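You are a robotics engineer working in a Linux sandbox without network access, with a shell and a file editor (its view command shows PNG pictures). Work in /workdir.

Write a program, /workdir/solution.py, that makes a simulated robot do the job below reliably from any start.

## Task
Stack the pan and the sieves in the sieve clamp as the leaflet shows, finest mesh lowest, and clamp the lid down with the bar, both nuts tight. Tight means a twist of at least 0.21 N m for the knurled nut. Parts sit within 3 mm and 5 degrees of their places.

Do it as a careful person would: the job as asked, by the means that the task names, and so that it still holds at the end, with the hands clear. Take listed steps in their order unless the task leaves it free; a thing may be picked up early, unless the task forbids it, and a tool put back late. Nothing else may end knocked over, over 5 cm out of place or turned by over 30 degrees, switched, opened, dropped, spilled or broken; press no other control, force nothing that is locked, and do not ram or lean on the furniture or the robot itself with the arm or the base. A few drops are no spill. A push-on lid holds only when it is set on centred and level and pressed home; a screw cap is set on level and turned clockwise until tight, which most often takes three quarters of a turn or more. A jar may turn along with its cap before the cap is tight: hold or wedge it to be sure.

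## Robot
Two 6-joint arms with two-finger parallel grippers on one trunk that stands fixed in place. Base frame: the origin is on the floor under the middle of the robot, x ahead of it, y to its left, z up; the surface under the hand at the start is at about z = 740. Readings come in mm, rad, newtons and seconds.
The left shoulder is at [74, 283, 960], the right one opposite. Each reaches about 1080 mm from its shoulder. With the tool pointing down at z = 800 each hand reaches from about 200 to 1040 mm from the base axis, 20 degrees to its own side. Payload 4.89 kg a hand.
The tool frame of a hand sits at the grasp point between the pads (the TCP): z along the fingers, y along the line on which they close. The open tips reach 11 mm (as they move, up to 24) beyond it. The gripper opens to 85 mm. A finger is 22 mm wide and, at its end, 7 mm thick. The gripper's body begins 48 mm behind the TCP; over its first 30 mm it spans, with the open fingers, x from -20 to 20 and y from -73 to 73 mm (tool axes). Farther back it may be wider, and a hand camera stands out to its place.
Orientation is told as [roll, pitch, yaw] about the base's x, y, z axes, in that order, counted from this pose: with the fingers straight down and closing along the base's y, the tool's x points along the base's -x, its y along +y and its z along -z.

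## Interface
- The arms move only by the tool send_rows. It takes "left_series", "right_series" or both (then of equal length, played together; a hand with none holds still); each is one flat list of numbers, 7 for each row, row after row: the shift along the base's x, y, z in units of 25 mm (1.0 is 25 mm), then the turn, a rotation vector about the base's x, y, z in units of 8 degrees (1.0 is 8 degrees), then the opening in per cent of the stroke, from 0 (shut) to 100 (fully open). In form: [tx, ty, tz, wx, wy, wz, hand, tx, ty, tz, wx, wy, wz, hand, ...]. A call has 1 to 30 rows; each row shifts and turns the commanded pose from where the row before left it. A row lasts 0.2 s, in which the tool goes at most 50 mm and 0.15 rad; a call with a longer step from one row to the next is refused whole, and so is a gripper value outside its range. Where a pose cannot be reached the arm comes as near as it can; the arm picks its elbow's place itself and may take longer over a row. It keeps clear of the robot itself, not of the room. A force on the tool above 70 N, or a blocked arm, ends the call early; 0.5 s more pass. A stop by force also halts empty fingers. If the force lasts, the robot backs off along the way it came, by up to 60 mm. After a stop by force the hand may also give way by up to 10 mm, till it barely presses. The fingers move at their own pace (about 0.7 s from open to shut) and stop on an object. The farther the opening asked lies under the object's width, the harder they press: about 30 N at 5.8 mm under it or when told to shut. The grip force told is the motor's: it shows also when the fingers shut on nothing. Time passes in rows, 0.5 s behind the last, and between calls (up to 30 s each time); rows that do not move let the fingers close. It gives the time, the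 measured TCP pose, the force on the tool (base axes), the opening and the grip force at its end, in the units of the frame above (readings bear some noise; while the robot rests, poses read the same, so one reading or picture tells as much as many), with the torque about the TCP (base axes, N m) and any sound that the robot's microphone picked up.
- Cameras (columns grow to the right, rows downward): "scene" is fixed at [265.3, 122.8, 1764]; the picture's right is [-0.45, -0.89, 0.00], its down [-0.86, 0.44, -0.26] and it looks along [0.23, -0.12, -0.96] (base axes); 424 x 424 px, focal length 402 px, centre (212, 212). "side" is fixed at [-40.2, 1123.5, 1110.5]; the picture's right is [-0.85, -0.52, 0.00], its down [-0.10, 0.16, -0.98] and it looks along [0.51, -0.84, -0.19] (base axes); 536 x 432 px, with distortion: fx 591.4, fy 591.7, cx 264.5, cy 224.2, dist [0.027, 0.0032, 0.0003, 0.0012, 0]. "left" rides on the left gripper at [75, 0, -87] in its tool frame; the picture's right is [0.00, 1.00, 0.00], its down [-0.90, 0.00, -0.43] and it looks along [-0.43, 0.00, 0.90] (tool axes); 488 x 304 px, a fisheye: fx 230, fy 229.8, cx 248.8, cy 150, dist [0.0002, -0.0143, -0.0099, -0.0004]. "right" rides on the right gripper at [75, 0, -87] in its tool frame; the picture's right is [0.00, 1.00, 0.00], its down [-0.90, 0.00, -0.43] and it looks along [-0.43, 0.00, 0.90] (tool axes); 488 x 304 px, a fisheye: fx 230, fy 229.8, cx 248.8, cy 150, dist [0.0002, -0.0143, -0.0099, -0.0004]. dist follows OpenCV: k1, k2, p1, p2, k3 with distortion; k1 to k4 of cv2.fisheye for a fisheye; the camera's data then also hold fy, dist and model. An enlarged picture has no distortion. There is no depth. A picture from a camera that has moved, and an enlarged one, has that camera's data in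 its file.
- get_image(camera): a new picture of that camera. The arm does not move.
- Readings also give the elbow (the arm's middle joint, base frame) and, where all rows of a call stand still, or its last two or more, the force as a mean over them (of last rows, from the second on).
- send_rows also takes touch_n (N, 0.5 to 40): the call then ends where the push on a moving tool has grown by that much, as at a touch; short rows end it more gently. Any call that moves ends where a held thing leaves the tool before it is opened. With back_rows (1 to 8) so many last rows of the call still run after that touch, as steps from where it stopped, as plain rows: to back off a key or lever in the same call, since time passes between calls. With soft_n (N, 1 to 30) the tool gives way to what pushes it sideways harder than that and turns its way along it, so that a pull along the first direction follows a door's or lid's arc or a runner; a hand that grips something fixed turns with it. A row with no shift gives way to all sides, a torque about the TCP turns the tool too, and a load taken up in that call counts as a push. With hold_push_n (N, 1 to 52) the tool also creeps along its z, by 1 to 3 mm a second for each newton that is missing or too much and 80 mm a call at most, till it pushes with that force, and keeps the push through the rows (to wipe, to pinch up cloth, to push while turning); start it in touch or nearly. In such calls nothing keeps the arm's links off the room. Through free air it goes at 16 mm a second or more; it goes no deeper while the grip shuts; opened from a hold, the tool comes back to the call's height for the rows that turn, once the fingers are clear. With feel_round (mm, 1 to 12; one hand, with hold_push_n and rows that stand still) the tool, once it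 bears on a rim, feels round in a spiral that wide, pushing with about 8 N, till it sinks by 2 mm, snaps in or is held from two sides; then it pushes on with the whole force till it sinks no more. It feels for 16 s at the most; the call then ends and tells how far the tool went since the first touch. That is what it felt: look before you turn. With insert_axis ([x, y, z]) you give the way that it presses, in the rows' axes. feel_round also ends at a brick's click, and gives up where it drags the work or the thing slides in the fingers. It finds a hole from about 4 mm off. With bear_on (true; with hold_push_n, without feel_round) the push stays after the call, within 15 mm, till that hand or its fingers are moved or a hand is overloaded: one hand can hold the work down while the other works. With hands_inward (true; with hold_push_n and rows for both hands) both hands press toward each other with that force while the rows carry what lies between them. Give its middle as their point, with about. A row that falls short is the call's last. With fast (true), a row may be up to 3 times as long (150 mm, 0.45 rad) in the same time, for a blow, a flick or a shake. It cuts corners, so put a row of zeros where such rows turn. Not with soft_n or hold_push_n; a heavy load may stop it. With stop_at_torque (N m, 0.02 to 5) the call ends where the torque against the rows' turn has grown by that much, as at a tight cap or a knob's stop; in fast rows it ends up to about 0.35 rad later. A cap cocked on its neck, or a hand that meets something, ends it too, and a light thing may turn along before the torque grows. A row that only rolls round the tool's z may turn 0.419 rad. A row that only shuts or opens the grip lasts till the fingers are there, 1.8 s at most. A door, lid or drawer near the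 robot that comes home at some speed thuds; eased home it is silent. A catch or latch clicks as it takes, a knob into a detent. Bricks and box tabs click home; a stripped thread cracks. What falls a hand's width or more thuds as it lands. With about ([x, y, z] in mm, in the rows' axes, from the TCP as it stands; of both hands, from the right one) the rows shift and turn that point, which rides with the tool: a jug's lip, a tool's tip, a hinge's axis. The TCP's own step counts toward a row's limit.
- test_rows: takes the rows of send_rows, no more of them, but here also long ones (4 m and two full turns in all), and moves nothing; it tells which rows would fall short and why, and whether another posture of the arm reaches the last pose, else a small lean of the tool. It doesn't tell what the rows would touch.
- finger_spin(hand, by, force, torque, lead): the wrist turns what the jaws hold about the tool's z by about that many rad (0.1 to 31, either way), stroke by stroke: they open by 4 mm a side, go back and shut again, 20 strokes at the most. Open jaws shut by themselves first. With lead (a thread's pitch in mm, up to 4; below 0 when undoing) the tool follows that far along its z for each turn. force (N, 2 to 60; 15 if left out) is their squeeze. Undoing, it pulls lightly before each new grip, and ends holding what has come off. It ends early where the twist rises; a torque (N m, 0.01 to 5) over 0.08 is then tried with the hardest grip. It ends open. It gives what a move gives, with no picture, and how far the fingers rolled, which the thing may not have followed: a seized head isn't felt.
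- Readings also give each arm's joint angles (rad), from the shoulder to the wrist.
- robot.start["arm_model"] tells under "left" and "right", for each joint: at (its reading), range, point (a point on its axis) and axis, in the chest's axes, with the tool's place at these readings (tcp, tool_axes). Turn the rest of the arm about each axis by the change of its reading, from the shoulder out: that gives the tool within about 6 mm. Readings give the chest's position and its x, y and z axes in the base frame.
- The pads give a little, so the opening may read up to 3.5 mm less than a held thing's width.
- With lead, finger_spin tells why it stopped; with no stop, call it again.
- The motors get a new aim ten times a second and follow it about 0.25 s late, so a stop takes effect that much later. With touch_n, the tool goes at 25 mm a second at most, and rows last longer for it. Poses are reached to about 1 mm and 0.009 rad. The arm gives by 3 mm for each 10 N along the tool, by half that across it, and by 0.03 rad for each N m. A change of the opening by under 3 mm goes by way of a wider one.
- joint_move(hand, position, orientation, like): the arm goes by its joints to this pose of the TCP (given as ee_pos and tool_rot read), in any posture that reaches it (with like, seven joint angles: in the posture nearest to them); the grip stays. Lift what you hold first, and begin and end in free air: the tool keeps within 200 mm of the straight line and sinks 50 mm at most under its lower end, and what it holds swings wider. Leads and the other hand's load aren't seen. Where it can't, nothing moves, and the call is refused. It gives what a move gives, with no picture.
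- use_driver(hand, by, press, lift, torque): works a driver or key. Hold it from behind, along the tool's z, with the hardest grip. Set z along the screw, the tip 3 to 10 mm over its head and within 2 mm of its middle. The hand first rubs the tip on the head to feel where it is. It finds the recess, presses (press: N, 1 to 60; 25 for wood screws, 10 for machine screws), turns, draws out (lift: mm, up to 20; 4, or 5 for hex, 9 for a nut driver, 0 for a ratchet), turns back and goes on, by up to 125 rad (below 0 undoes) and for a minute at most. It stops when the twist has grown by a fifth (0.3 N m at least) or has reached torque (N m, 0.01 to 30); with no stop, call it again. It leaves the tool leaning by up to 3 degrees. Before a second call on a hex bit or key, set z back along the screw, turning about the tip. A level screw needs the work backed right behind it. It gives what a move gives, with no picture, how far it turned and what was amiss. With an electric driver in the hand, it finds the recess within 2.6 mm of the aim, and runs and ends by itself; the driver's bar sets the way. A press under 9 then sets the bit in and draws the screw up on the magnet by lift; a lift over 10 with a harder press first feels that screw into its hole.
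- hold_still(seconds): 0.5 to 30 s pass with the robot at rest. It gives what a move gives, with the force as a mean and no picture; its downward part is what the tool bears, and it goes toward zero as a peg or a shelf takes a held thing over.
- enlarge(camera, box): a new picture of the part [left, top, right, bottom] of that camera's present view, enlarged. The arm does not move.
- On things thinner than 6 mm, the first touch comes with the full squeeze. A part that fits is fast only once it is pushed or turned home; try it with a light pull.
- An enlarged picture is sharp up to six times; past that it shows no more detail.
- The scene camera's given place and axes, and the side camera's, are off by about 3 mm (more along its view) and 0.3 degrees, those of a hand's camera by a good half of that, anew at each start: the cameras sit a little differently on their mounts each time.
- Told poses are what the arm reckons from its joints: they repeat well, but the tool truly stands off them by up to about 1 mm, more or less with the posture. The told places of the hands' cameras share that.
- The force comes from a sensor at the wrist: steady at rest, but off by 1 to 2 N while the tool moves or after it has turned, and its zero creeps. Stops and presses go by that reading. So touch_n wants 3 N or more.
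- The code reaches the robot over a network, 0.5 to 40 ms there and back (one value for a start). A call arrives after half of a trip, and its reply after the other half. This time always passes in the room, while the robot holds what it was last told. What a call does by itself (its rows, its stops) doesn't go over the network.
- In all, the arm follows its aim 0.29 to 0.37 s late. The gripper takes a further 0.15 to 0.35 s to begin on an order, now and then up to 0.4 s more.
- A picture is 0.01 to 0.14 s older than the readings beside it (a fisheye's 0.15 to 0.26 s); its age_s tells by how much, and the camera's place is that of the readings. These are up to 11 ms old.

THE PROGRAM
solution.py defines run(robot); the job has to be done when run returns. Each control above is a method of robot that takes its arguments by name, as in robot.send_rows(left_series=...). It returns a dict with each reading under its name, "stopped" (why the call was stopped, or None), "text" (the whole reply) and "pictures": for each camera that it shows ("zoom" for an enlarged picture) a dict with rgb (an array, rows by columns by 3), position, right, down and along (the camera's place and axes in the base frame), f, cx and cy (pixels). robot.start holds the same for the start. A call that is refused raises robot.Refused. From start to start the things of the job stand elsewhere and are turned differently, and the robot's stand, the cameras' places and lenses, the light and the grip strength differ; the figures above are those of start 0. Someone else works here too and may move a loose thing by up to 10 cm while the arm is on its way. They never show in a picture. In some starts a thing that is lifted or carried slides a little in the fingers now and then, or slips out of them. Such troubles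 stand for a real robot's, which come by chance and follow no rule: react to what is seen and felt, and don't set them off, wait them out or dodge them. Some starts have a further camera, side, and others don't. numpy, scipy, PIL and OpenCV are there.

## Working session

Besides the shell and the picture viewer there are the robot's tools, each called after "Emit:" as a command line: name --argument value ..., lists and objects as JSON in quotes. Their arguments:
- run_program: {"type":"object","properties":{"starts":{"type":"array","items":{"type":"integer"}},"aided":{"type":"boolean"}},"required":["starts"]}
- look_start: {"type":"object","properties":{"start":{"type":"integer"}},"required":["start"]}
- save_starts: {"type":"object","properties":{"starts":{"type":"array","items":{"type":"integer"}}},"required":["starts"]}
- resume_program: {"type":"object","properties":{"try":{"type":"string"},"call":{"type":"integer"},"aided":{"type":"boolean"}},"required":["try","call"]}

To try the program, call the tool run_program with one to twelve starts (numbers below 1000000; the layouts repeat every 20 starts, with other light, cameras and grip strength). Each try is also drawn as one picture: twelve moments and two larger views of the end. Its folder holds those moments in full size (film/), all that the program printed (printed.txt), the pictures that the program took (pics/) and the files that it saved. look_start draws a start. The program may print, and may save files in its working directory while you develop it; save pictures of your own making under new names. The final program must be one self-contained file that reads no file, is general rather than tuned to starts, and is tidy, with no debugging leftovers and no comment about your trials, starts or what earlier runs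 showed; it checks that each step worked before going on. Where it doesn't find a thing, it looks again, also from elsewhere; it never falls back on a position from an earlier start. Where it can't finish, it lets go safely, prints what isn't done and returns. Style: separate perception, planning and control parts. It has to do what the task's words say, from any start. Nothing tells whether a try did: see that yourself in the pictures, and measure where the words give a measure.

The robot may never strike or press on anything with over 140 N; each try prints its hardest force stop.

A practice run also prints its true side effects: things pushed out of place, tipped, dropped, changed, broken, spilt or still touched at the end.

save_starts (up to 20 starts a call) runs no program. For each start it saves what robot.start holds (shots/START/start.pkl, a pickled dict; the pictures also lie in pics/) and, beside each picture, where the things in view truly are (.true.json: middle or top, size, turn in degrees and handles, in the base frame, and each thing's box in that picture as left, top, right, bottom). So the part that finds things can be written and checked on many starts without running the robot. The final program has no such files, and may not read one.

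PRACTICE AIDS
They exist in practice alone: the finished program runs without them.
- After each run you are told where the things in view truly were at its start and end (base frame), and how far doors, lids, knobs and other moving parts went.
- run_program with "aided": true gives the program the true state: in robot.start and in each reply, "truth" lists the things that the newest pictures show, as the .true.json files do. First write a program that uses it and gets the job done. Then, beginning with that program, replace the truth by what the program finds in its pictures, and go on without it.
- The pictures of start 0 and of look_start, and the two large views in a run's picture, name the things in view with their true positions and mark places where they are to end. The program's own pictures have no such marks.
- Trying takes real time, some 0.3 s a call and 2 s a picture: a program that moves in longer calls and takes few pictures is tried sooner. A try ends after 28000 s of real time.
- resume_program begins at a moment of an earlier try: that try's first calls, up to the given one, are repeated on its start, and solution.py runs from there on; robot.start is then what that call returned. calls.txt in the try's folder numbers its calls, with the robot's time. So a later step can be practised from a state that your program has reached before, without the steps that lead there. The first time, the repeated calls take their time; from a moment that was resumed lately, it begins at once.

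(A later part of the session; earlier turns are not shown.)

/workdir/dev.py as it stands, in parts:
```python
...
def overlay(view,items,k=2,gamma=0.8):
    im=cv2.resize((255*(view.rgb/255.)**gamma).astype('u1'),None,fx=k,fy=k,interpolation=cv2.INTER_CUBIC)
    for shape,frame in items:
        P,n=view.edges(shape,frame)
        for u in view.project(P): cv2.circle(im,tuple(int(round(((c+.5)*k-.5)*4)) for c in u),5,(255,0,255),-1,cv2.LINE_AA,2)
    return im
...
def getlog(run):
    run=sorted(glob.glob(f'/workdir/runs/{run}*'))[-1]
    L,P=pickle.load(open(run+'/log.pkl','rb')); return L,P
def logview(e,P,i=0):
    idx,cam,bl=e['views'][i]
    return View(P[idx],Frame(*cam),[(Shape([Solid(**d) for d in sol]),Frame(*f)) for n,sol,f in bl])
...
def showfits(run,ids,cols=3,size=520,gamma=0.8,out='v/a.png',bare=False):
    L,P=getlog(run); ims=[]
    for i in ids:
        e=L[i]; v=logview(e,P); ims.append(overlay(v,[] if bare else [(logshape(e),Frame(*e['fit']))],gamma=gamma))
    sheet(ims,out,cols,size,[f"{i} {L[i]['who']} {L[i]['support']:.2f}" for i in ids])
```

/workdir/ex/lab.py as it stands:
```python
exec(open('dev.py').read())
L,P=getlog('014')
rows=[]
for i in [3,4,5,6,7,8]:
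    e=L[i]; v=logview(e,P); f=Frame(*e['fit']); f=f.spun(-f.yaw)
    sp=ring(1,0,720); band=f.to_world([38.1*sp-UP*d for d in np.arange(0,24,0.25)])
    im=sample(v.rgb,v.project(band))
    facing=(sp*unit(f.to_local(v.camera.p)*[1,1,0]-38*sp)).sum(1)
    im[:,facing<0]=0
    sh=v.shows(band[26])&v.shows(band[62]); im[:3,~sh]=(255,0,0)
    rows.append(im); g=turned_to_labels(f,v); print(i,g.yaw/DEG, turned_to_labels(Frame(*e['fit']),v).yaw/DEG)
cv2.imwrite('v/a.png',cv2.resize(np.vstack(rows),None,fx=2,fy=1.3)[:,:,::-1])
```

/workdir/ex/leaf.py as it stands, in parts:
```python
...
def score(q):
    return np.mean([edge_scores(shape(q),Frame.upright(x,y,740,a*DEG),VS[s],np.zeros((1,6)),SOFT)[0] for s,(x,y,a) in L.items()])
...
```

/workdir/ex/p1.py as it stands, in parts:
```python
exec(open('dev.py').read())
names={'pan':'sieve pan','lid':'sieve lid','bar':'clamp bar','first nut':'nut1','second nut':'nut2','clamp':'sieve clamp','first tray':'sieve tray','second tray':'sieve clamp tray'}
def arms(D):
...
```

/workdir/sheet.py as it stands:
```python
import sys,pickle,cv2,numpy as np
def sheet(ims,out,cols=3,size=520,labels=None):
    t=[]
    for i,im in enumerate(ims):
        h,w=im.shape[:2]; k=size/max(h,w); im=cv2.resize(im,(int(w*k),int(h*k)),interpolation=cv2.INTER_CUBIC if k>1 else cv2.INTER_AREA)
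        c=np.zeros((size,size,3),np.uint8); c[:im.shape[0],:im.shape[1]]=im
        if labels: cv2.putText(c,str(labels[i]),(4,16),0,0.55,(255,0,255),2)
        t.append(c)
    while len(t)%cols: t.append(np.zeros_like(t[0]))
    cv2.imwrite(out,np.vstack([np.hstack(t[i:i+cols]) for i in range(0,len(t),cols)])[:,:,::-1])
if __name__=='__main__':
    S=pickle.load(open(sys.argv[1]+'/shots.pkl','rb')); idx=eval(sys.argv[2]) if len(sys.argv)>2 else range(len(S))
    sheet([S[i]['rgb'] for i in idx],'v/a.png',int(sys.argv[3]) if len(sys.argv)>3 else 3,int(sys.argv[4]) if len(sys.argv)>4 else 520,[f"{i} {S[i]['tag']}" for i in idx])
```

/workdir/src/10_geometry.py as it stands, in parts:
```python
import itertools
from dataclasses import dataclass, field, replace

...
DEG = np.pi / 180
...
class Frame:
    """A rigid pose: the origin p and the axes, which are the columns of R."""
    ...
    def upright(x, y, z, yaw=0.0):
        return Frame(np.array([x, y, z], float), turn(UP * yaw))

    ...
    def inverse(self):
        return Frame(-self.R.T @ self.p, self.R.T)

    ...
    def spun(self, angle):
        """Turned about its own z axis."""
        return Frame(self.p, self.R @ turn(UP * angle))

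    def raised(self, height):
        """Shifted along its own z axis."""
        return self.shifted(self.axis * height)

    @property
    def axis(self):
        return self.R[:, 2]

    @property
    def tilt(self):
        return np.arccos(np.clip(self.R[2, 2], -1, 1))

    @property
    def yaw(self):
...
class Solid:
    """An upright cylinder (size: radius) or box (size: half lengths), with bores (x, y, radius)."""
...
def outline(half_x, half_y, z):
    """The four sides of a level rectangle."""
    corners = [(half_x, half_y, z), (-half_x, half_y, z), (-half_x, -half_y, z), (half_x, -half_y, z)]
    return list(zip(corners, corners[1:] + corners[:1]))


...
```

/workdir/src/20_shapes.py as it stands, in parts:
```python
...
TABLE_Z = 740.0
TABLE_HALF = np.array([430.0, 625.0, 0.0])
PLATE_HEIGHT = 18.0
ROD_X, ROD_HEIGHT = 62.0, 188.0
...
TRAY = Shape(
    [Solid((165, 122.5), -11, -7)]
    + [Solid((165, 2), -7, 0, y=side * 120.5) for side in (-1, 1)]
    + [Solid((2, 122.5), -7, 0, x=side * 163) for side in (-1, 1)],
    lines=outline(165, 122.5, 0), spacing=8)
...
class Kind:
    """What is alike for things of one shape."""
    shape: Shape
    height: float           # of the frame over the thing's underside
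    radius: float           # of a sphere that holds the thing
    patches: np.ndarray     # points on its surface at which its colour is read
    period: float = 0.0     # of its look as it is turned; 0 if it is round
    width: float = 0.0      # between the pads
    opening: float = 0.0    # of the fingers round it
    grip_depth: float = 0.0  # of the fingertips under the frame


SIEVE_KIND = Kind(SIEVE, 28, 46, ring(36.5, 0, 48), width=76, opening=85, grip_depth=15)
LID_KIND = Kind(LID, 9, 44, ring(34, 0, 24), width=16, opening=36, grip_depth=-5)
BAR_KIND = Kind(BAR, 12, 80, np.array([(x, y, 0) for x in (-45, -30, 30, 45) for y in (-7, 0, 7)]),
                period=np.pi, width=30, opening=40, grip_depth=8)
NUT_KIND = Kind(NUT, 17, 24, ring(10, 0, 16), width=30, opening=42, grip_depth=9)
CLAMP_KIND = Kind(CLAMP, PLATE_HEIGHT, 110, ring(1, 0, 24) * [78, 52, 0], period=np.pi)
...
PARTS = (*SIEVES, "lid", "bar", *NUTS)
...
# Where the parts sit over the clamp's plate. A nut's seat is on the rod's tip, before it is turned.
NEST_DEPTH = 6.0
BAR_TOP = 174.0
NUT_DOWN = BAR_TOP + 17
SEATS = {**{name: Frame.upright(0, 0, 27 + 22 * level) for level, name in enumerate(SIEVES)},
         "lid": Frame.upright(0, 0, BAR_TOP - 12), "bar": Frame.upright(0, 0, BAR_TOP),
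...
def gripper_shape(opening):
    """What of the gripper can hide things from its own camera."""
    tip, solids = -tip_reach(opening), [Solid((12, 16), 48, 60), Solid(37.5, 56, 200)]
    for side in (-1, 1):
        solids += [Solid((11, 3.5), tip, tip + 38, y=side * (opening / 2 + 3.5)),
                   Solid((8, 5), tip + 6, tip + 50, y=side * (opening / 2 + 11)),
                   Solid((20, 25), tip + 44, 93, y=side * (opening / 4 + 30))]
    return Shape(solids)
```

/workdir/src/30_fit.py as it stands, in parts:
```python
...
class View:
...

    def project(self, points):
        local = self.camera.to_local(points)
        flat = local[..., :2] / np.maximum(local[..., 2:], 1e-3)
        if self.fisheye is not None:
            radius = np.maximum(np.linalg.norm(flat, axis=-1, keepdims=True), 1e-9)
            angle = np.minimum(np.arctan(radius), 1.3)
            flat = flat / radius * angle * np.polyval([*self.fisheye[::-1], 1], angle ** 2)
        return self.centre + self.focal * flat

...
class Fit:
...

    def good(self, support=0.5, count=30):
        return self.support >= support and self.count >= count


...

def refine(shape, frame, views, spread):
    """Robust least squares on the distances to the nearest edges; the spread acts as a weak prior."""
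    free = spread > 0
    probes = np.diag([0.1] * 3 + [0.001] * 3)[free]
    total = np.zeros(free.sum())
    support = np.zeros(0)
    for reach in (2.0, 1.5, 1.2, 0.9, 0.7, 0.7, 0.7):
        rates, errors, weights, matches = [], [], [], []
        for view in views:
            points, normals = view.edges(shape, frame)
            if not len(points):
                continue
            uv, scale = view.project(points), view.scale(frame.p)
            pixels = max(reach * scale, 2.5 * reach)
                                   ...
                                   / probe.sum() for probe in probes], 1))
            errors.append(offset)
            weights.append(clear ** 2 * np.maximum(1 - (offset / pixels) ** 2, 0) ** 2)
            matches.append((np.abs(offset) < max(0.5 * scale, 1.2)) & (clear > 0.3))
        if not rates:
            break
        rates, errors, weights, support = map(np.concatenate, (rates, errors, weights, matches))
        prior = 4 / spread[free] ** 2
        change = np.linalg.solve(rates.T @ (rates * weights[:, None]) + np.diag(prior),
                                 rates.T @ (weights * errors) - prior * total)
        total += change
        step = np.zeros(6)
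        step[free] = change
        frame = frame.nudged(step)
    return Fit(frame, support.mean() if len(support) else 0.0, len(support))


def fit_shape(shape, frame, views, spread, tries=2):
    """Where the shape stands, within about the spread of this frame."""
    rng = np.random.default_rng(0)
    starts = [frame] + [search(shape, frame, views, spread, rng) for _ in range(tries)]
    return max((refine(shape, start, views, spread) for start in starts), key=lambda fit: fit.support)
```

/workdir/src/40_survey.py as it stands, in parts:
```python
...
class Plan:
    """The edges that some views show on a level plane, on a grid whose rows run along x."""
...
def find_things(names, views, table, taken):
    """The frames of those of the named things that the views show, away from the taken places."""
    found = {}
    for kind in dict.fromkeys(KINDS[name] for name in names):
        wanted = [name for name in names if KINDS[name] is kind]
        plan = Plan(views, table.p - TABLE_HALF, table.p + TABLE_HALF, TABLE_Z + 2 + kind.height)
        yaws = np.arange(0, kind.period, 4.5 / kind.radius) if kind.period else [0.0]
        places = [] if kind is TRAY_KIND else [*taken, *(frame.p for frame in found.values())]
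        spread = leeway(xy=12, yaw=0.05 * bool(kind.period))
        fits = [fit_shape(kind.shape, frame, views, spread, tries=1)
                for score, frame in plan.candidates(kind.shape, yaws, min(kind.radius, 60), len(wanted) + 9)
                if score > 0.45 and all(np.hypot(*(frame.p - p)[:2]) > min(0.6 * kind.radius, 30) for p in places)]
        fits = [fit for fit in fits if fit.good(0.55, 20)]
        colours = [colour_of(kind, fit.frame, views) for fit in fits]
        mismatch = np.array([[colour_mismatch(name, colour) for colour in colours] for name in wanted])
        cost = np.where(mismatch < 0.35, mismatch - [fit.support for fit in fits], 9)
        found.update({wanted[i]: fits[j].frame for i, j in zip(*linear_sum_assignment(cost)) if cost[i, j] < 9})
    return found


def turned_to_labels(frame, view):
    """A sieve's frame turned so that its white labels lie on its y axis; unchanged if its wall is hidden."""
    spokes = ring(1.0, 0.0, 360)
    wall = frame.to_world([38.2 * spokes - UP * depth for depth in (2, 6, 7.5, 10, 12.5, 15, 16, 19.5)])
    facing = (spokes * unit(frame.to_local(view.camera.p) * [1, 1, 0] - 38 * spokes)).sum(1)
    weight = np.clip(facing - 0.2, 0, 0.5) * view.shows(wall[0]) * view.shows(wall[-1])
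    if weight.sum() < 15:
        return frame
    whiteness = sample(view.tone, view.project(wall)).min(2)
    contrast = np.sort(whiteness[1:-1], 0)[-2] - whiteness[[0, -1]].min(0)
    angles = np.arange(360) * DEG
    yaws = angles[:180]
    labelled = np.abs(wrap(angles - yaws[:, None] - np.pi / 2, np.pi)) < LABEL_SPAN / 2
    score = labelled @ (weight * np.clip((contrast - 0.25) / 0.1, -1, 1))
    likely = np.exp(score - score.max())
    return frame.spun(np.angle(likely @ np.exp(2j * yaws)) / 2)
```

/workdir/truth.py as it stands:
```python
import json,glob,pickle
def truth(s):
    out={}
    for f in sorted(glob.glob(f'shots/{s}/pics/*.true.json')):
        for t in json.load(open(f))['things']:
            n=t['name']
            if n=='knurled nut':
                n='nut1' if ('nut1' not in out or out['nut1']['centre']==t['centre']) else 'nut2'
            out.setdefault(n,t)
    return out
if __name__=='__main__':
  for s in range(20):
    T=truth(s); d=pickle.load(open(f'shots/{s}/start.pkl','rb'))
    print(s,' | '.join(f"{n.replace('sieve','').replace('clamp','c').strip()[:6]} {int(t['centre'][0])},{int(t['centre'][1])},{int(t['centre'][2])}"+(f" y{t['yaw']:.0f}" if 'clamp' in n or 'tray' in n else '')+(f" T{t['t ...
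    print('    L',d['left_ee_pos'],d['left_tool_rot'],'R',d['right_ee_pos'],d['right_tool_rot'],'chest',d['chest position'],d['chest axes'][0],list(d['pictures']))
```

View /workdir/runs/015_start120/film.png

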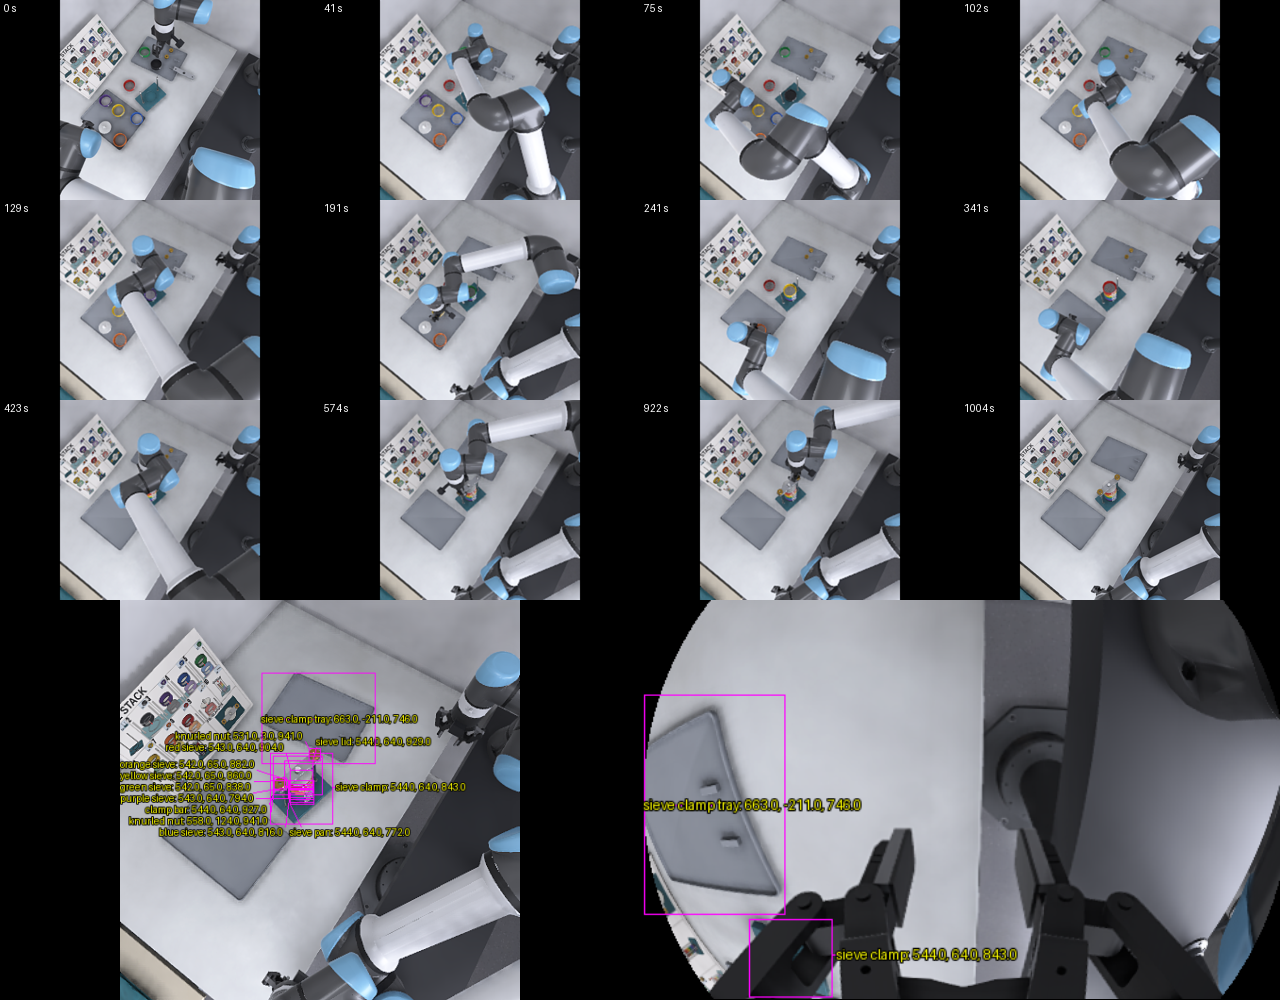

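```bash
cd /workdir && grep -v "^    go" runs/015_start120/printed.txt | cut -c1-190 | sed -n 176,240p; grep -n "known" runs/015_start120/printed.txt | tail -1; nproc; uptime
```

```text
  fit#67 sight_seat<insert CLAMP+ p[544.1  63.9 760. ] d[-1.2  0.4  0. ] tilt 0.0 yaw 77.3 sup 0.85/97 0.2s
    feel l [542.5  64.  973.7] yaw -102 tilt 4.3 F[-0.2, -0.4, 0.5] w 30.5 t 401.2 stopped in row 4 (left hand): the force on the tool changed by as much 
    press {} l [542.6  63.9 973.6] yaw -102 tilt 4.3 F[-0.8, 0.0, 6.2] w 30.5 t 402.9   
    press {'feel_round': 2.5} l [542.7  64.4 973.3] yaw -101 tilt 3.7 F[0.0, -1.6, -1.1] w 30.5 t 419.6 stopped in row 5 (left hand): it sank and bears again, or is held from  time_s: 419.6
left_ee_pos: [542.7, 64.4, 973.3]
left_tool_rot: [0.059, 0.026, -1.757]
left_wrist_force: [0.0, -1.6, -1.1]
left_mean force: [1.79, -1.46, 6.04]
left_torque: [0.11, -0.06, -0.01]
left_width: 30.5
left_grasp_force: 24.2
left_joint angles: [0.426, 0.276, 0.0, 1.712, 2.04, 1.609, -1.333]

  fit#68 measure_hold<g BAR p[544.5  64.  993.3] d[-0.  -0.4  0.1] tilt 4.1 yaw -102.8 sup 0.91/142 0.1s
  hold [  0.5   0.4 -16.1] tilt 7.9 yaw -0.6
  fit#69 sight_seat<insert CLAMP+ p[544.4  63.3 760. ] d[ 0.3 -0.6  0. ] tilt 0.0 yaw 77.2 sup 0.85/53 0.2s
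    feel l [541.4  64.3 974.1] yaw -102 tilt 8.1 F[0.8, -1.1, 1.8] w 30.5 t 427.0 stopped in row 4 (left hand): the force on the tool changed by as much 
    press {} l [541.4  64.2 974. ] yaw -102 tilt 8.1 F[-0.9, -0.5, 7.3] w 30.5 t 428.7   
    press {'feel_round': 2.5} l [541.3  62.5 974.2] yaw -102 tilt 8.2 F[1.7, 0.5, 7.3] w 30.0 t 445.6   time_s: 445.6
left_ee_pos: [541.3, 62.5, 974.2]
left_tool_rot: [0.143, 0.016, -1.777]
left_wrist_force: [1.7, 0.5, 7.3]
left_mean force: [-0.71, 0.0, 6.84]
left_torque: [0.02, 0.03, -0.02]
left_width: 30.0
left_grasp_force: 24.1
left_joint angles: [0.433, 0.244, 0.0, 1.78, 2.161, 1.618, -1.347]
left
  fit#70 measure_hold<g BAR p[544.5  63.9 992.5] d[-0.   0.1 -0.1] tilt 0.2 yaw -103.0 sup 0.92/141 0.3s
  hold [  0.4   0.4 -16.2] tilt 7.9 yaw -0.6
  fit#71 sight_seat<insert CLAMP+ p[544.9  63.6 760. ] d[0.5 0.3 0. ] tilt 0.0 yaw 77.2 sup 0.85/87 0.2s
    feel l [542.7  63.5 973.9] yaw -102 tilt 7.9 F[-1.0, 0.0, 0.5] w 30.0 t 453.0 stopped in row 4 (left hand): the force on the tool changed by as much 
    press {} l [542.8  63.5 973.8] yaw -102 tilt 7.7 F[-1.1, 0.7, 6.2] w 30.0 t 454.6   
    press {'feel_round': 2.5} l [542.   64.8 949.1] yaw -102 tilt 8.1 F[-1.8, -0.1, 0.2] w 30.0 t 464.2 stopped in row 5 (left hand): it sank and bears again, or is held from  time_s: 464.2
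left_ee_pos: [542.0, 64.8, 949.1]
left_tool_rot: [0.14, 0.014, -1.784]
left_wrist_force: [-1.8, -0.1, 0.2]
left_mean force: [-1.56, 0.1, 4.18]
left_torque: [-0.05, -0.11, -0.02]
left_width: 30.0
left_grasp_force: 24.0
left_joint angles: [0.426, 0.271, 0.0, 1.819, 2.224, 1.613, -1.361]

    open 40 l [542.   64.8 949.1] yaw -102 tilt 8.1 F[-0.6, 0.3, -0.2] w 39.7 t 465.5  
  fit#72 check_seated<install BAR p[544.2  64.6 932.9] d[-0.7  1.  -1.1] tilt 1.8 yaw 77.5 sup 0.90/232 0.2s
install first nut real 715
pick first nut real 715
  fit#73 refit<inspect NUT p[ 625.6 -302.3  760.5] d[-2.4  6.8  1.5] tilt 0.6 yaw -0.5 sup 0.99/127 0.3s
    open 42 r [ 558.2 -307.   858.9] yaw -2 tilt 0.2 F[-1.1, 1.0, -1.1] w 42.4 t 481.5  
  fit#74 refit<pick NUT p[ 624.6 -302.8  760.7] d[-1.  -0.5  0.2] tilt 0.7 yaw -0.5 sup 1.00/125 0.3s
    feel r [ 624.3 -302.3  774.1] yaw -41 tilt 0.3 F[0.3, 0.2, 0.8] w 42.4 t 489.8  
    open 0 r [ 624.4 -302.6  774.2] yaw -41 tilt 0.3 F[0.2, 0.2, 0.6] w 29.7 t 491.0  
  fit#75 measure_hold<g NUT p[ 625.  -303.1  795.1] d[ 0.3 -0.3 -0.2] tilt 1.0 yaw -0.6 sup 1.00/87 0.2s
  hold [  0.4  -0.  -14.4] tilt 0.7 yaw 40.0
insert right real 738
  fit#76 refit<check_clamp CLAMP+ p[545.6  63.2 760. ] d[ 0.7 -0.4  0. ] tilt 0.0 yaw 77.8 sup 0.89/169 0.4s
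  fit#77 measure_hold<g NUT p[558.3 123.9 998.5] d[ 0.   0.  -0.1] tilt 0.4 yaw 77.8 sup 1.00/88 0.4s
  hold [  0.5  -0.  -14.5] tilt 0.9 yaw 40.0
  fit#78 sight_seat<insert ROD_TIP p[557.7 123.4 948. ] d[-1.  -0.4  0. ] tilt 0.0 yaw 77.8 sup 0.98/85 0.3s
    feel r [558.4 123.6 971.8] yaw 38 tilt 0.8 F[1.8, 2.2, -0.2] w 29.7 t 504.6  
    press {} r [558.5 124.  970.6] yaw 38 tilt 0.7 F[0.6, 1.2, 6.8] w 29.7 t 506.3   
    spin (np.float64(37.699111843077574),) (37.699, False) r [557.9 123.8 965.9] yaw 39 tilt 0.9 F[-0.4, 0.7, -0.6] w 44.3 t 668.1  
  fit#79 nut_gap<g NUT p[558.4 124.  949.3] d[ 0.7  0.6 -5.8] tilt 1.4 yaw 77.8 sup 1.00/125 0.2s
  gap -1.671259538047451
install second nut real 1227
157:  known {'clamp': [547.0, 60.0], 'orange': [573.0, 343.0], 'red si': [705.0, 76.0], 'lid': [663.0, 379.0], 'bar': [458.0, -208.0], 'first ': [663.0, 301.0], 'second': [667.0, -216.0]} missing []
2
 03:56:01 up  4:57,  0 users,  load average: 0.02, 0.01, 0.00
```

```bash
cd /workdir && grep -n "finger_spin" runs/015_start120/calls.txt | cut -c1-400; grep -v "^    go" runs/015_start120/printed.txt | cut -c1-190 | sed -n 241,262p; python3 -c "
exec(open('dev.py').read())
showfits('015',[63,64,66,68,70,67])"
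```

```text
251:251 574.5 s finger_spin
252:252 639.8 s finger_spin
253:253 668.1 s finger_spin
292:292 805.7 s finger_spin
293:293 870.2 s finger_spin
294:294 898.2 s finger_spin
302:302 922.5 s finger_spin
310:310 948.8 s finger_spin
318:318 997.3 s finger_spin
pick second nut real 1227
  fit#80 refit<inspect NUT p[ 623.6 -241.   760.1] d[-2.1  6.5  1.1] tilt 1.5 yaw 0.1 sup 0.98/127 0.2s
    open 42 r [ 555.2 -252.4  859.6] yaw 4 tilt 0.0 F[-0.6, 1.3, -2.5] w 42.4 t 678.5  
  fit#81 refit<pick NUT p[ 623.  -241.5  760.1] d[-0.6 -0.5  0. ] tilt 2.1 yaw 0.1 sup 1.00/125 0.4s
    feel r [ 622.6 -242.4  773.8] yaw 0 tilt 2.2 F[0.1, -0.6, 0.5] w 42.4 t 686.2  
    open 0 r [ 622.6 -242.4  773.9] yaw 0 tilt 2.1 F[0.1, -0.6, 0.6] w 29.2 t 688.3  
  fit#82 measure_hold<g NUT p[ 622.8 -241.8  795.4] d[0.5 0.  0. ] tilt 1.3 yaw 0.1 sup 1.00/86 0.2s
  hold [  0.5   0.  -14.2] tilt 2.2 yaw 0.1
insert right real 1244
  fit#83 refit<check_clamp CLAMP+ p[545.4  63.8 760. ] d[0.8 1.  0. ] tilt 0.0 yaw 77.7 sup 0.91/235 0.4s
  fit#84 measure_hold<g NUT p[532.    3.2 998.4] d[-0.   0.2 -0. ] tilt 0.8 yaw 33.0 sup 1.00/84 0.2s
  hold [  0.6   0.2 -14.2] tilt 2.8 yaw 0.1
  fit#85 sight_seat<insert ROD_TIP p[531.1   2.4 948. ] d[-1.1 -0.8  0. ] tilt 0.0 yaw 77.7 sup 0.99/86 0.2s
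second nut: the second nut cannot be put in as it is held
recover real 1253
install second nut real 1255
set_aside right real 1255
    feel r [367.7  62.  770.1] yaw 44 tilt 2.8 F[0.0, 0.7, 0.4] w 29.2 t 707.0 stopped in row 15 (right hand): the force on the tool changed by as mu 
    open 42 r [367.7  62.  770.1] yaw 44 tilt 2.8 F[-0.3, 0.3, -0.2] w 42.4 t 708.2  
pick second nut real 1265
  fit#86 refit<inspect NUT p[367.3  62.8 756.8] d[ 0.3  0.8 -0.2] tilt 1.8 yaw 44.0 sup 0.99/127 0.2s
    open 42 r [316.8  12.9 857.1] yaw 44 tilt 0.3 F[0.0, 0.6, -0.5] w 42.4 t 716.0  
```

View /workdir/v/a.png

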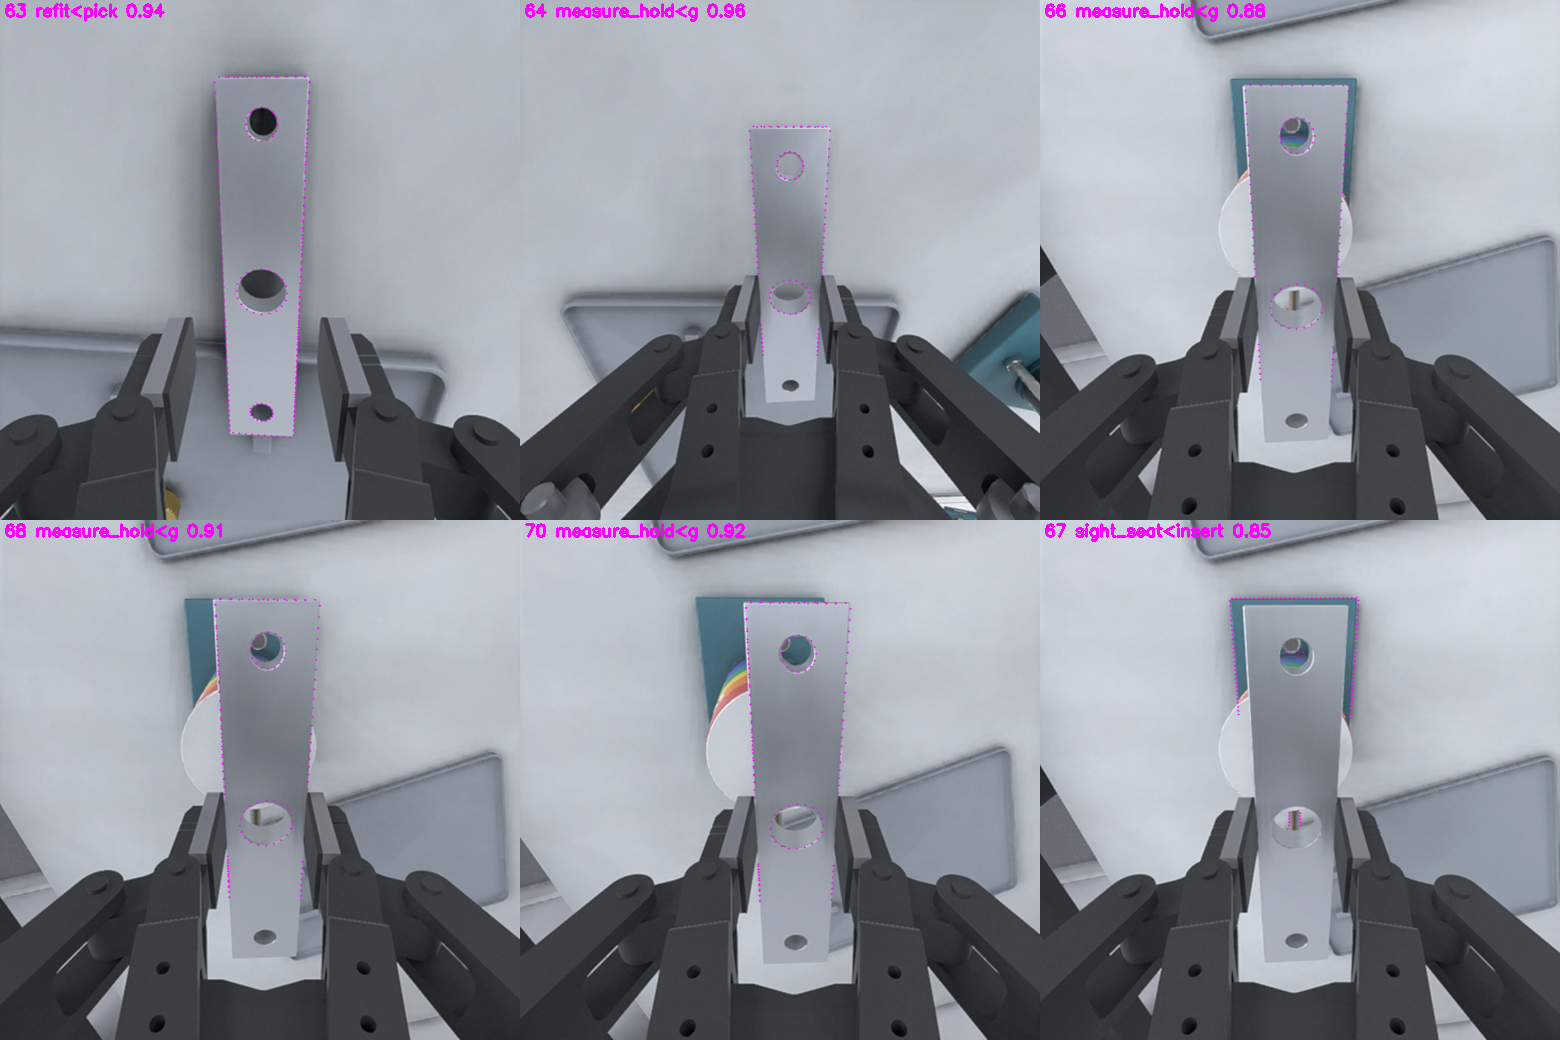

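```bash
cd /workdir && python3 truth.py | cut -c1-420 | awk 'NR%2==1{print} NR%2==0{print substr($0,index($0,"chest"))}' | cut -c1-330
```

```text
0 c 544,64,843 y77 | pan 646,-146,758 | purple 763,249,758 | blue 530,230,758 T1 | green 769,-183,758 | yellow 655,253,758 | orange 535,387,758 T1 | red 703,80,754 | lid 660,381,761 | c bar 455,-200,753 y-171 T5 | nut1 622,-241,752 | nut2 624,-302,752 | tray 657,309,745 y-92 | c tray 663,-210,746 y-84
chest [0.1, 0.1, 959.9] [1.0, 0.0004, 0.0] ['scene', 'right', 'left', 'side']
1 c 536,-152,843 y-30 | pan 741,-110,754 | purple 862,-60,754 | blue 545,264,756 T4 | green 749,-328,758 | yellow 669,135,758 | orange 819,147,758 | red 517,104,754 | lid 624,-4,757 | c bar 838,-521,753 y10 T14 | nut1 841,-365,752 | nut2 921,-453,751 T17 | c tray 745,-380,746 y-90 | tray 745,170,745 y-90
chest [0.0, -0.0, 960.0] [1.0, 0.0004, 0.0] ['scene', 'right', 'left', 'side']
2 c 775,-101,843 y109 | pan 518,-319,754 | purple 760,229,758 | blue 637,226,758 | green 853,-324,758 | yellow 555,-70,754 | orange 1030,231,754 | red 741,124,758 | lid 447,65,757 | c bar 732,-237,746 y2 | nut1 679,-336,752 | nut2 870,-407,752 | c tray 745,-380,746 y-90 | tray 745,170,745 y-90
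chest [-0.1, -0.0, 960.0] [1.0, 0.0004, 0.0] ['scene', 'right', 'left', 'side']
3 c 704,49,843 y-164 | pan 697,-255,758 | purple 438,180,754 | blue 587,326,758 | green 448,-217,754 | yellow 655,217,758 | orange 803,326,758 | red 514,24,754 | lid 695,326,761 | c bar 561,-380,755 y-1 T4 | nut1 544,-146,750 T16 | nut2 653,-120,748 | tray 695,270,745 y-90 | c tray 695,-280,746 y-90
chest [0.0, 0.0, 960.1] [1.0, 0.0004, 0.0] ['scene', 'right', 'left', 'side']
4 c 598,104,843 y170 | pan 604,-198,758 | purple 760,86,754 | blue 530,300,758 | green 738,-149,758 | yellow 645,264,758 | orange 753,376,758 | red 408,66,754 | lid 645,376,761 | c bar 817,-275,755 y-42 T9 | nut1 561,-286,752 | nut2 635,-30,748 | c tray 635,-214,746 y-85 | tray 645,320,745 y-90
chest [-0.0, -0.0, 960.0] [1.0, 0.0, 0.0] ['scene', 'right', 'left', 'side']
5 c 781,-70,843 y-9 | pan 614,-67,754 | purple 816,97,754 | blue 686,356,758 | green 841,-295,758 | yellow 656,222,758 T1 | orange 873,375,758 T1 | red 529,63,754 | lid 492,194,757 | c bar 912,-404,756 y-160 T8 | nut1 678,-352,752 | nut2 683,-408,752 | tray 746,306,745 y-90 | c tray 731,-324,746 y-83
chest [0.1, -0.1, 960.2] [1.0, 0.0, 0.0] ['scene', 'right', 'left', 'side']
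6 c 690,62,843 y-90 | pan 695,-174,758 | purple 823,65,754 | blue 587,376,758 | green 696,-274,758 | yellow 696,265,758 | orange 803,378,758 | red 378,194,754 | lid 695,377,761 | c bar 540,39,746 y-134 | nut1 811,-363,750 T17 | nut2 871,-284,751 T16 | c tray 695,-230,746 y-90 | tray 696,321,745 y-90 | stack  975,45,873
chest [0.2, 0.0, 960.1] [1.0, 0.0, 0.0] ['scene', 'right', 'left', 'side']
7 c 662,-91,843 y-171 | pan 665,-269,758 | purple 806,149,758 | blue 645,275,758 | green 440,-111,754 | yellow 695,164,758 | orange 775,303,758 T1 | red 587,164,758 | lid 394,239,757 | c bar 867,-482,746 y173 | nut1 571,-411,752 | nut2 908,-342,748 | c tray 695,-330,746 y-90 | tray 695,220,745 y-90
chest [0.0, 0.0, 959.8] [1.0, 0.0004, 0.0] ['scene', 'right', 'left', 'side']
8 c 599,-47,843 y-141 | pan 721,-326,758 | purple 782,69,756 T4 | blue 561,276,758 | green 771,-138,754 | yellow 793,187,758 | orange 777,283,758 | red 546,164,758 T1 | lid 664,223,761 | c bar 587,-354,757 y-74 T11 | nut1 679,-187,748 | nut2 817,-418,752 | tray 671,224,745 y-88 | c tray 675,-335,746 y-91
chest [-0.1, -0.0, 959.8] [1.0, 0.0, 0.0] ['scene', 'right', 'left', 'side']
9 c 532,52,843 y56 | pan 765,-180,758 | purple 813,242,758 | blue 630,391,758 | green 762,-300,758 | yellow 695,264,758 | orange 809,393,758 | red 587,264,758 | lid 452,347,757 | c bar 533,-292,757 y-24 T5 | nut1 734,-396,748 | nut2 816,-44,748 | tray 695,320,745 y-90 | c tray 695,-230,746 y-90
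chest [0.0, 0.2, 959.9] [1.0, 0.0, 0.0] ['scene', 'right', 'left', 'side']
10 c 775,-6,843 y72 | pan 544,-36,754 | purple 725,205,758 T1 | blue 554,356,758 | green 717,-218,758 | yellow 522,67,754 | orange 787,339,758 T1 | red 547,244,758 | lid 662,349,761 | c bar 615,-332,750 y26 | nut1 417,-304,748 | nut2 828,-202,752 | tray 658,293,745 y-94 | c tray 695,-280,746 y-90
chest [0.2, -0.0, 959.8] [1.0, 0.0, 0.0] ['scene', 'right', 'left', 'side']
11 c 703,-17,843 y-22 | pan 344,-153,754 | purple 754,186,758 T1 | blue 537,326,758 | green 662,-295,758 | yellow 645,214,758 | orange 498,11,754 | red 537,214,758 | lid 645,326,761 | c bar 566,-336,757 y-79 T13 | nut1 526,-147,750 T17 | nut2 754,-358,752 | tray 645,270,745 y-90 | c tray 645,-280,746 y-90 | stack  925,40,873
chest [-0.0, -0.1, 960.0] [1.0, 0.0, 0.0] ['scene', 'right', 'left', 'side']
12 c 692,-166,843 y-177 | pan 423,-268,754 | purple 751,109,758 | blue 331,37,754 | green 642,-335,758 | yellow 657,82,758 T1 | orange 754,221,758 | red 540,230,758 | lid 646,224,761 | c bar 506,-80,746 y94 | nut1 536,-303,752 | nut2 561,-436,752 | c tray 645,-380,746 y-90 | tray 645,168,745 y-92 | stack  925,-105,873
chest [-0.1, -0.1, 960.0] [1.0, 0.0, 0.0] ['scene', 'right', 'left', 'side']
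13 c 558,-55,843 y121 | pan 760,-254,758 | purple 767,35,754 | blue 585,320,758 | green 779,-415,758 T1 | yellow 613,422,756 T4 | orange 458,146,754 | red 776,-92,754 | lid 693,315,761 | c bar 684,-335,750 y178 | nut1 671,-437,752 | nut2 626,-388,752 | c tray 697,-333,746 y-90 | tray 690,259,745 y-93 | stack  978,-10,873
chest [-0.2, -0.1, 960.0] [1.0, 0.0, 0.0] ['scene', 'right', 'left', 'side']
14 c 580,-98,843 y-143 | pan 772,-134,754 | purple 586,55,754 | blue 573,304,758 | green 742,4,754 | yellow 680,162,758 T1 | orange 788,297,758 | red 569,192,758 | lid 681,300,761 | c bar 531,-289,757 y-94 | nut1 638,-384,752 | nut2 645,-440,753 T3 | tray 679,244,745 y-92 | c tray 695,-330,746 y-90 | stack  976,36,873
chest [-0.0, -0.0, 960.1] [1.0, 0.0, 0.0] ['scene', 'right', 'left', 'side']
15 c 775,-137,843 y73 | pan 667,-347,758 | purple 803,64,758 | blue 538,-134,754 | green 799,-419,758 | yellow 581,201,758 | orange 803,176,758 | red 661,47,758 | lid 695,176,761 | c bar 412,-167,746 y125 | nut1 512,-475,750 T14 | nut2 625,-528,752 | tray 695,120,745 y-90 | c tray 689,-426,746 y-90
chest [-0.1, -0.0, 960.0] [1.0, 0.0004, 0.0] ['scene', 'right', 'left', 'side']
16 c 684,-178,843 y-95 | pan 785,-408,758 T1 | purple 772,48,758 | blue 781,273,754 | green 623,-474,758 | yellow 562,76,758 | orange 891,166,756 T4 | red 546,-146,754 | lid 690,173,761 | c bar 454,-386,753 y-38 T6 | nut1 794,-241,748 | nut2 695,-510,752 | tray 686,117,745 y-94 | c tray 658,-435,746 y-92 | stack  975,-142,873
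chest [0.1, 0.1, 960.1] [1.0, 0.0004, 0.0] ['scene', 'right', 'left', 'side']
17 c 665,-80,843 y13 | pan 471,-122,754 | purple 735,199,758 | blue 479,21,754 | green 759,-411,758 | yellow 727,71,756 T4 | orange 740,308,758 | red 520,174,758 | lid 527,279,761 | c bar 505,-357,759 y28 T3 | nut1 792,-245,752 | nut2 367,-259,748 | tray 628,230,745 y-90 | c tray 642,-327,746 y-93
chest [-0.1, -0.1, 960.0] [1.0, 0.0, 0.0] ['scene', 'right', 'left', 'side']
18 c 721,-39,843 y45 | pan 748,-379,758 | purple 785,181,758 | blue 603,171,758 | green 782,-251,758 T1 | yellow 532,-17,754 | orange 803,276,758 | red 408,107,754 | lid 695,276,761 | c bar 551,-234,758 y91 T1 | nut1 653,-350,752 | nut2 956,-331,748 | tray 695,220,745 y-90 | c tray 673,-333,746 y-91
chest [-0.1, 0.1, 959.9] [1.0, 0.0, 0.0] ['scene', 'right', 'left', 'side']
19 c 669,-33,843 y-127 | pan 695,-274,758 | purple 818,28,754 | blue 567,284,758 | green 803,-274,758 | yellow 649,154,758 | orange 775,154,758 | red 498,19,754 | lid 681,287,761 | c bar 566,-296,759 y12 T2 | nut1 458,-223,748 | nut2 625,-172,748 | tray 673,232,745 y-98 | c tray 695,-330,746 y-90
chest [-0.0, 0.0, 960.1] [1.0, 0.0, 0.0] ['scene', 'right', 'left', 'side']
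```

```bash
cd /workdir && python3 - <<'EOF'
def sub(path, pairs):
    s=open(path).read()
    for a,b in pairs:
        assert s.count(a)==1,(path,a,s.count(a))
        s=s.replace(a,b)
    open(path,'w').write(s)
sub('src/10_geometry.py',[("import itertools\n","import copy\nimport itertools\n"),
("""    @property
    def axis(self):""","""    def levelled(self, limit=np.pi):
        \"\"\"Set upright, if it leans by less than the limit.\"\"\"
        return Frame.upright(*self.p, self.yaw) if self.tilt <= limit else self

    def step_to(self, other):
        \"\"\"The step by which this frame is nudged onto another.\"\"\"
        return np.concatenate([other.p - self.p, Rotation.from_matrix(other.R @ self.R.T).as_rotvec()])

    @property
    def axis(self):""")])
sub('src/20_shapes.py',[
("BAR_TOP = 174.0","BAR_TOP = 175.0"),("27 + 22 * level","28 + 22 * level"),
("NEST_DEPTH = 6.0","NEST_DEPTH, NEST_PLAY = 6.0, 0.4"),
("Solid(37.5, 56, 200)","Solid(37.5, 67, 200)"),
("    grip_depth: float = 0.0  # of the fingertips under the frame\n","    grip_depth: float = 0.0  # of the fingertips under the frame\n    tilt_noise: float = 0.0  # a measured tilt under this counts as none\n"),
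("width=76, opening=85, grip_depth=15)","width=76, opening=85, grip_depth=15, tilt_noise=1.5 * DEG)"),
("width=16, opening=36, grip_depth=-5)","width=16, opening=36, grip_depth=-5, tilt_noise=2.5 * DEG)"),
("width=30, opening=40, grip_depth=8)","width=30, opening=40, grip_depth=8, tilt_noise=0.7 * DEG)"),
("width=30, opening=42, grip_depth=9)","width=30, opening=42, grip_depth=9, tilt_noise=4 * DEG)"),
])
sub('src/30_fit.py',[
("""    def project(self, points):""","""    def within(self, frame):
        \"\"\"This view in the axes of a frame.\"\"\"
        view = copy.copy(self)
        view.camera = frame.inverse() @ self.camera
        view.blockers = [(shape, frame.inverse() @ place) for shape, place in self.blockers]
        return view

    def project(self, points):"""),
("def good(self, support=0.5, count=30):","def good(self, support=0.65, count=30):"),
("""def refine(shape, frame, views, spread):
    \"\"\"Robust least squares on the distances to the nearest edges; the spread acts as a weak prior.\"\"\"""",
"""def refine(shape, frame, views, expected, spread):
    \"\"\"Robust least squares on the distances to the nearest edges, weakly drawn to the expected frame.\"\"\""""),
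("    total = np.zeros(free.sum())\n",""),
("""        change = np.linalg.solve(rates.T @ (rates * weights[:, None]) + np.diag(prior),
                                 rates.T @ (weights * errors) - prior * total)
        total += change
        step = np.zeros(6)
        step[free] = change
""","""        step = np.zeros(6)
        step[free] = np.linalg.solve(rates.T @ (rates * weights[:, None]) + np.diag(prior),
                                     rates.T @ (weights * errors) + prior * frame.step_to(expected)[free])
"""),
("refine(shape, start, views, spread) for start","refine(shape, start, views, frame, spread) for start"),
])
sub('src/40_survey.py',[
("""        plan = Plan(views, table.p - TABLE_HALF, table.p + TABLE_HALF, TABLE_Z + 2 + kind.height)""",
"""        ground = TABLE_Z + (TRAY_FLOOR / 2 if wanted[0] in PARTS else 0)
        plan = Plan(views, table.p - TABLE_HALF, table.p + TABLE_HALF, ground + kind.height)"""),
("""    angles = np.arange(360) * DEG
    yaws = angles[:180]
""","""    angles, yaws = np.arange(360) * DEG, np.arange(-90, 90) * DEG
"""),
("""    likely = np.exp(score - score.max())
    return frame.spun(np.angle(likely @ np.exp(2j * yaws)) / 2)""","""    return frame.spun(yaws[np.argmax(score - np.abs(yaws))])"""),
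])
sub('src/20_shapes.py',[("PLATE_HEIGHT = 18.0","TRAY_FLOOR, PLATE_HEIGHT = 4.0, 18.0")])
EOF
python3 ex/lab.py
cat > ex/tr.py <<'EOF'
exec(open('dev.py').read())
L,P=getlog('015'); T=truth(0)
ims=[]
for i in [3,10,17,24,62,73]:
    e=L[i]; v=logview(e,P)
    tr=[Frame.upright(*T[n]['centre'][:2],751,T[n]['yaw']*DEG+np.pi/2*k) for n in ('sieve tray','sieve clamp tray') for k in (0,)]
    TR=replace(TRAY,spacing=4,lines=outline(165,122.5,0)+outline(161,118.5,0))
    ims.append(overlay(v,[(TR,t) for t in tr]))
sheet(ims,'v/a.png',3,620)
EOF
python3 ex/tr.py
```

```text
3 -86.0 -86.97860502752955
4 -86.0 -85.92663685162782
5 -85.99999999999999 -85.99982633370668
6 -76.99999999999996 -76.0830689774808
7 -76.0 -75.82495385004627
8 -76.0 -75.78046320288804
```

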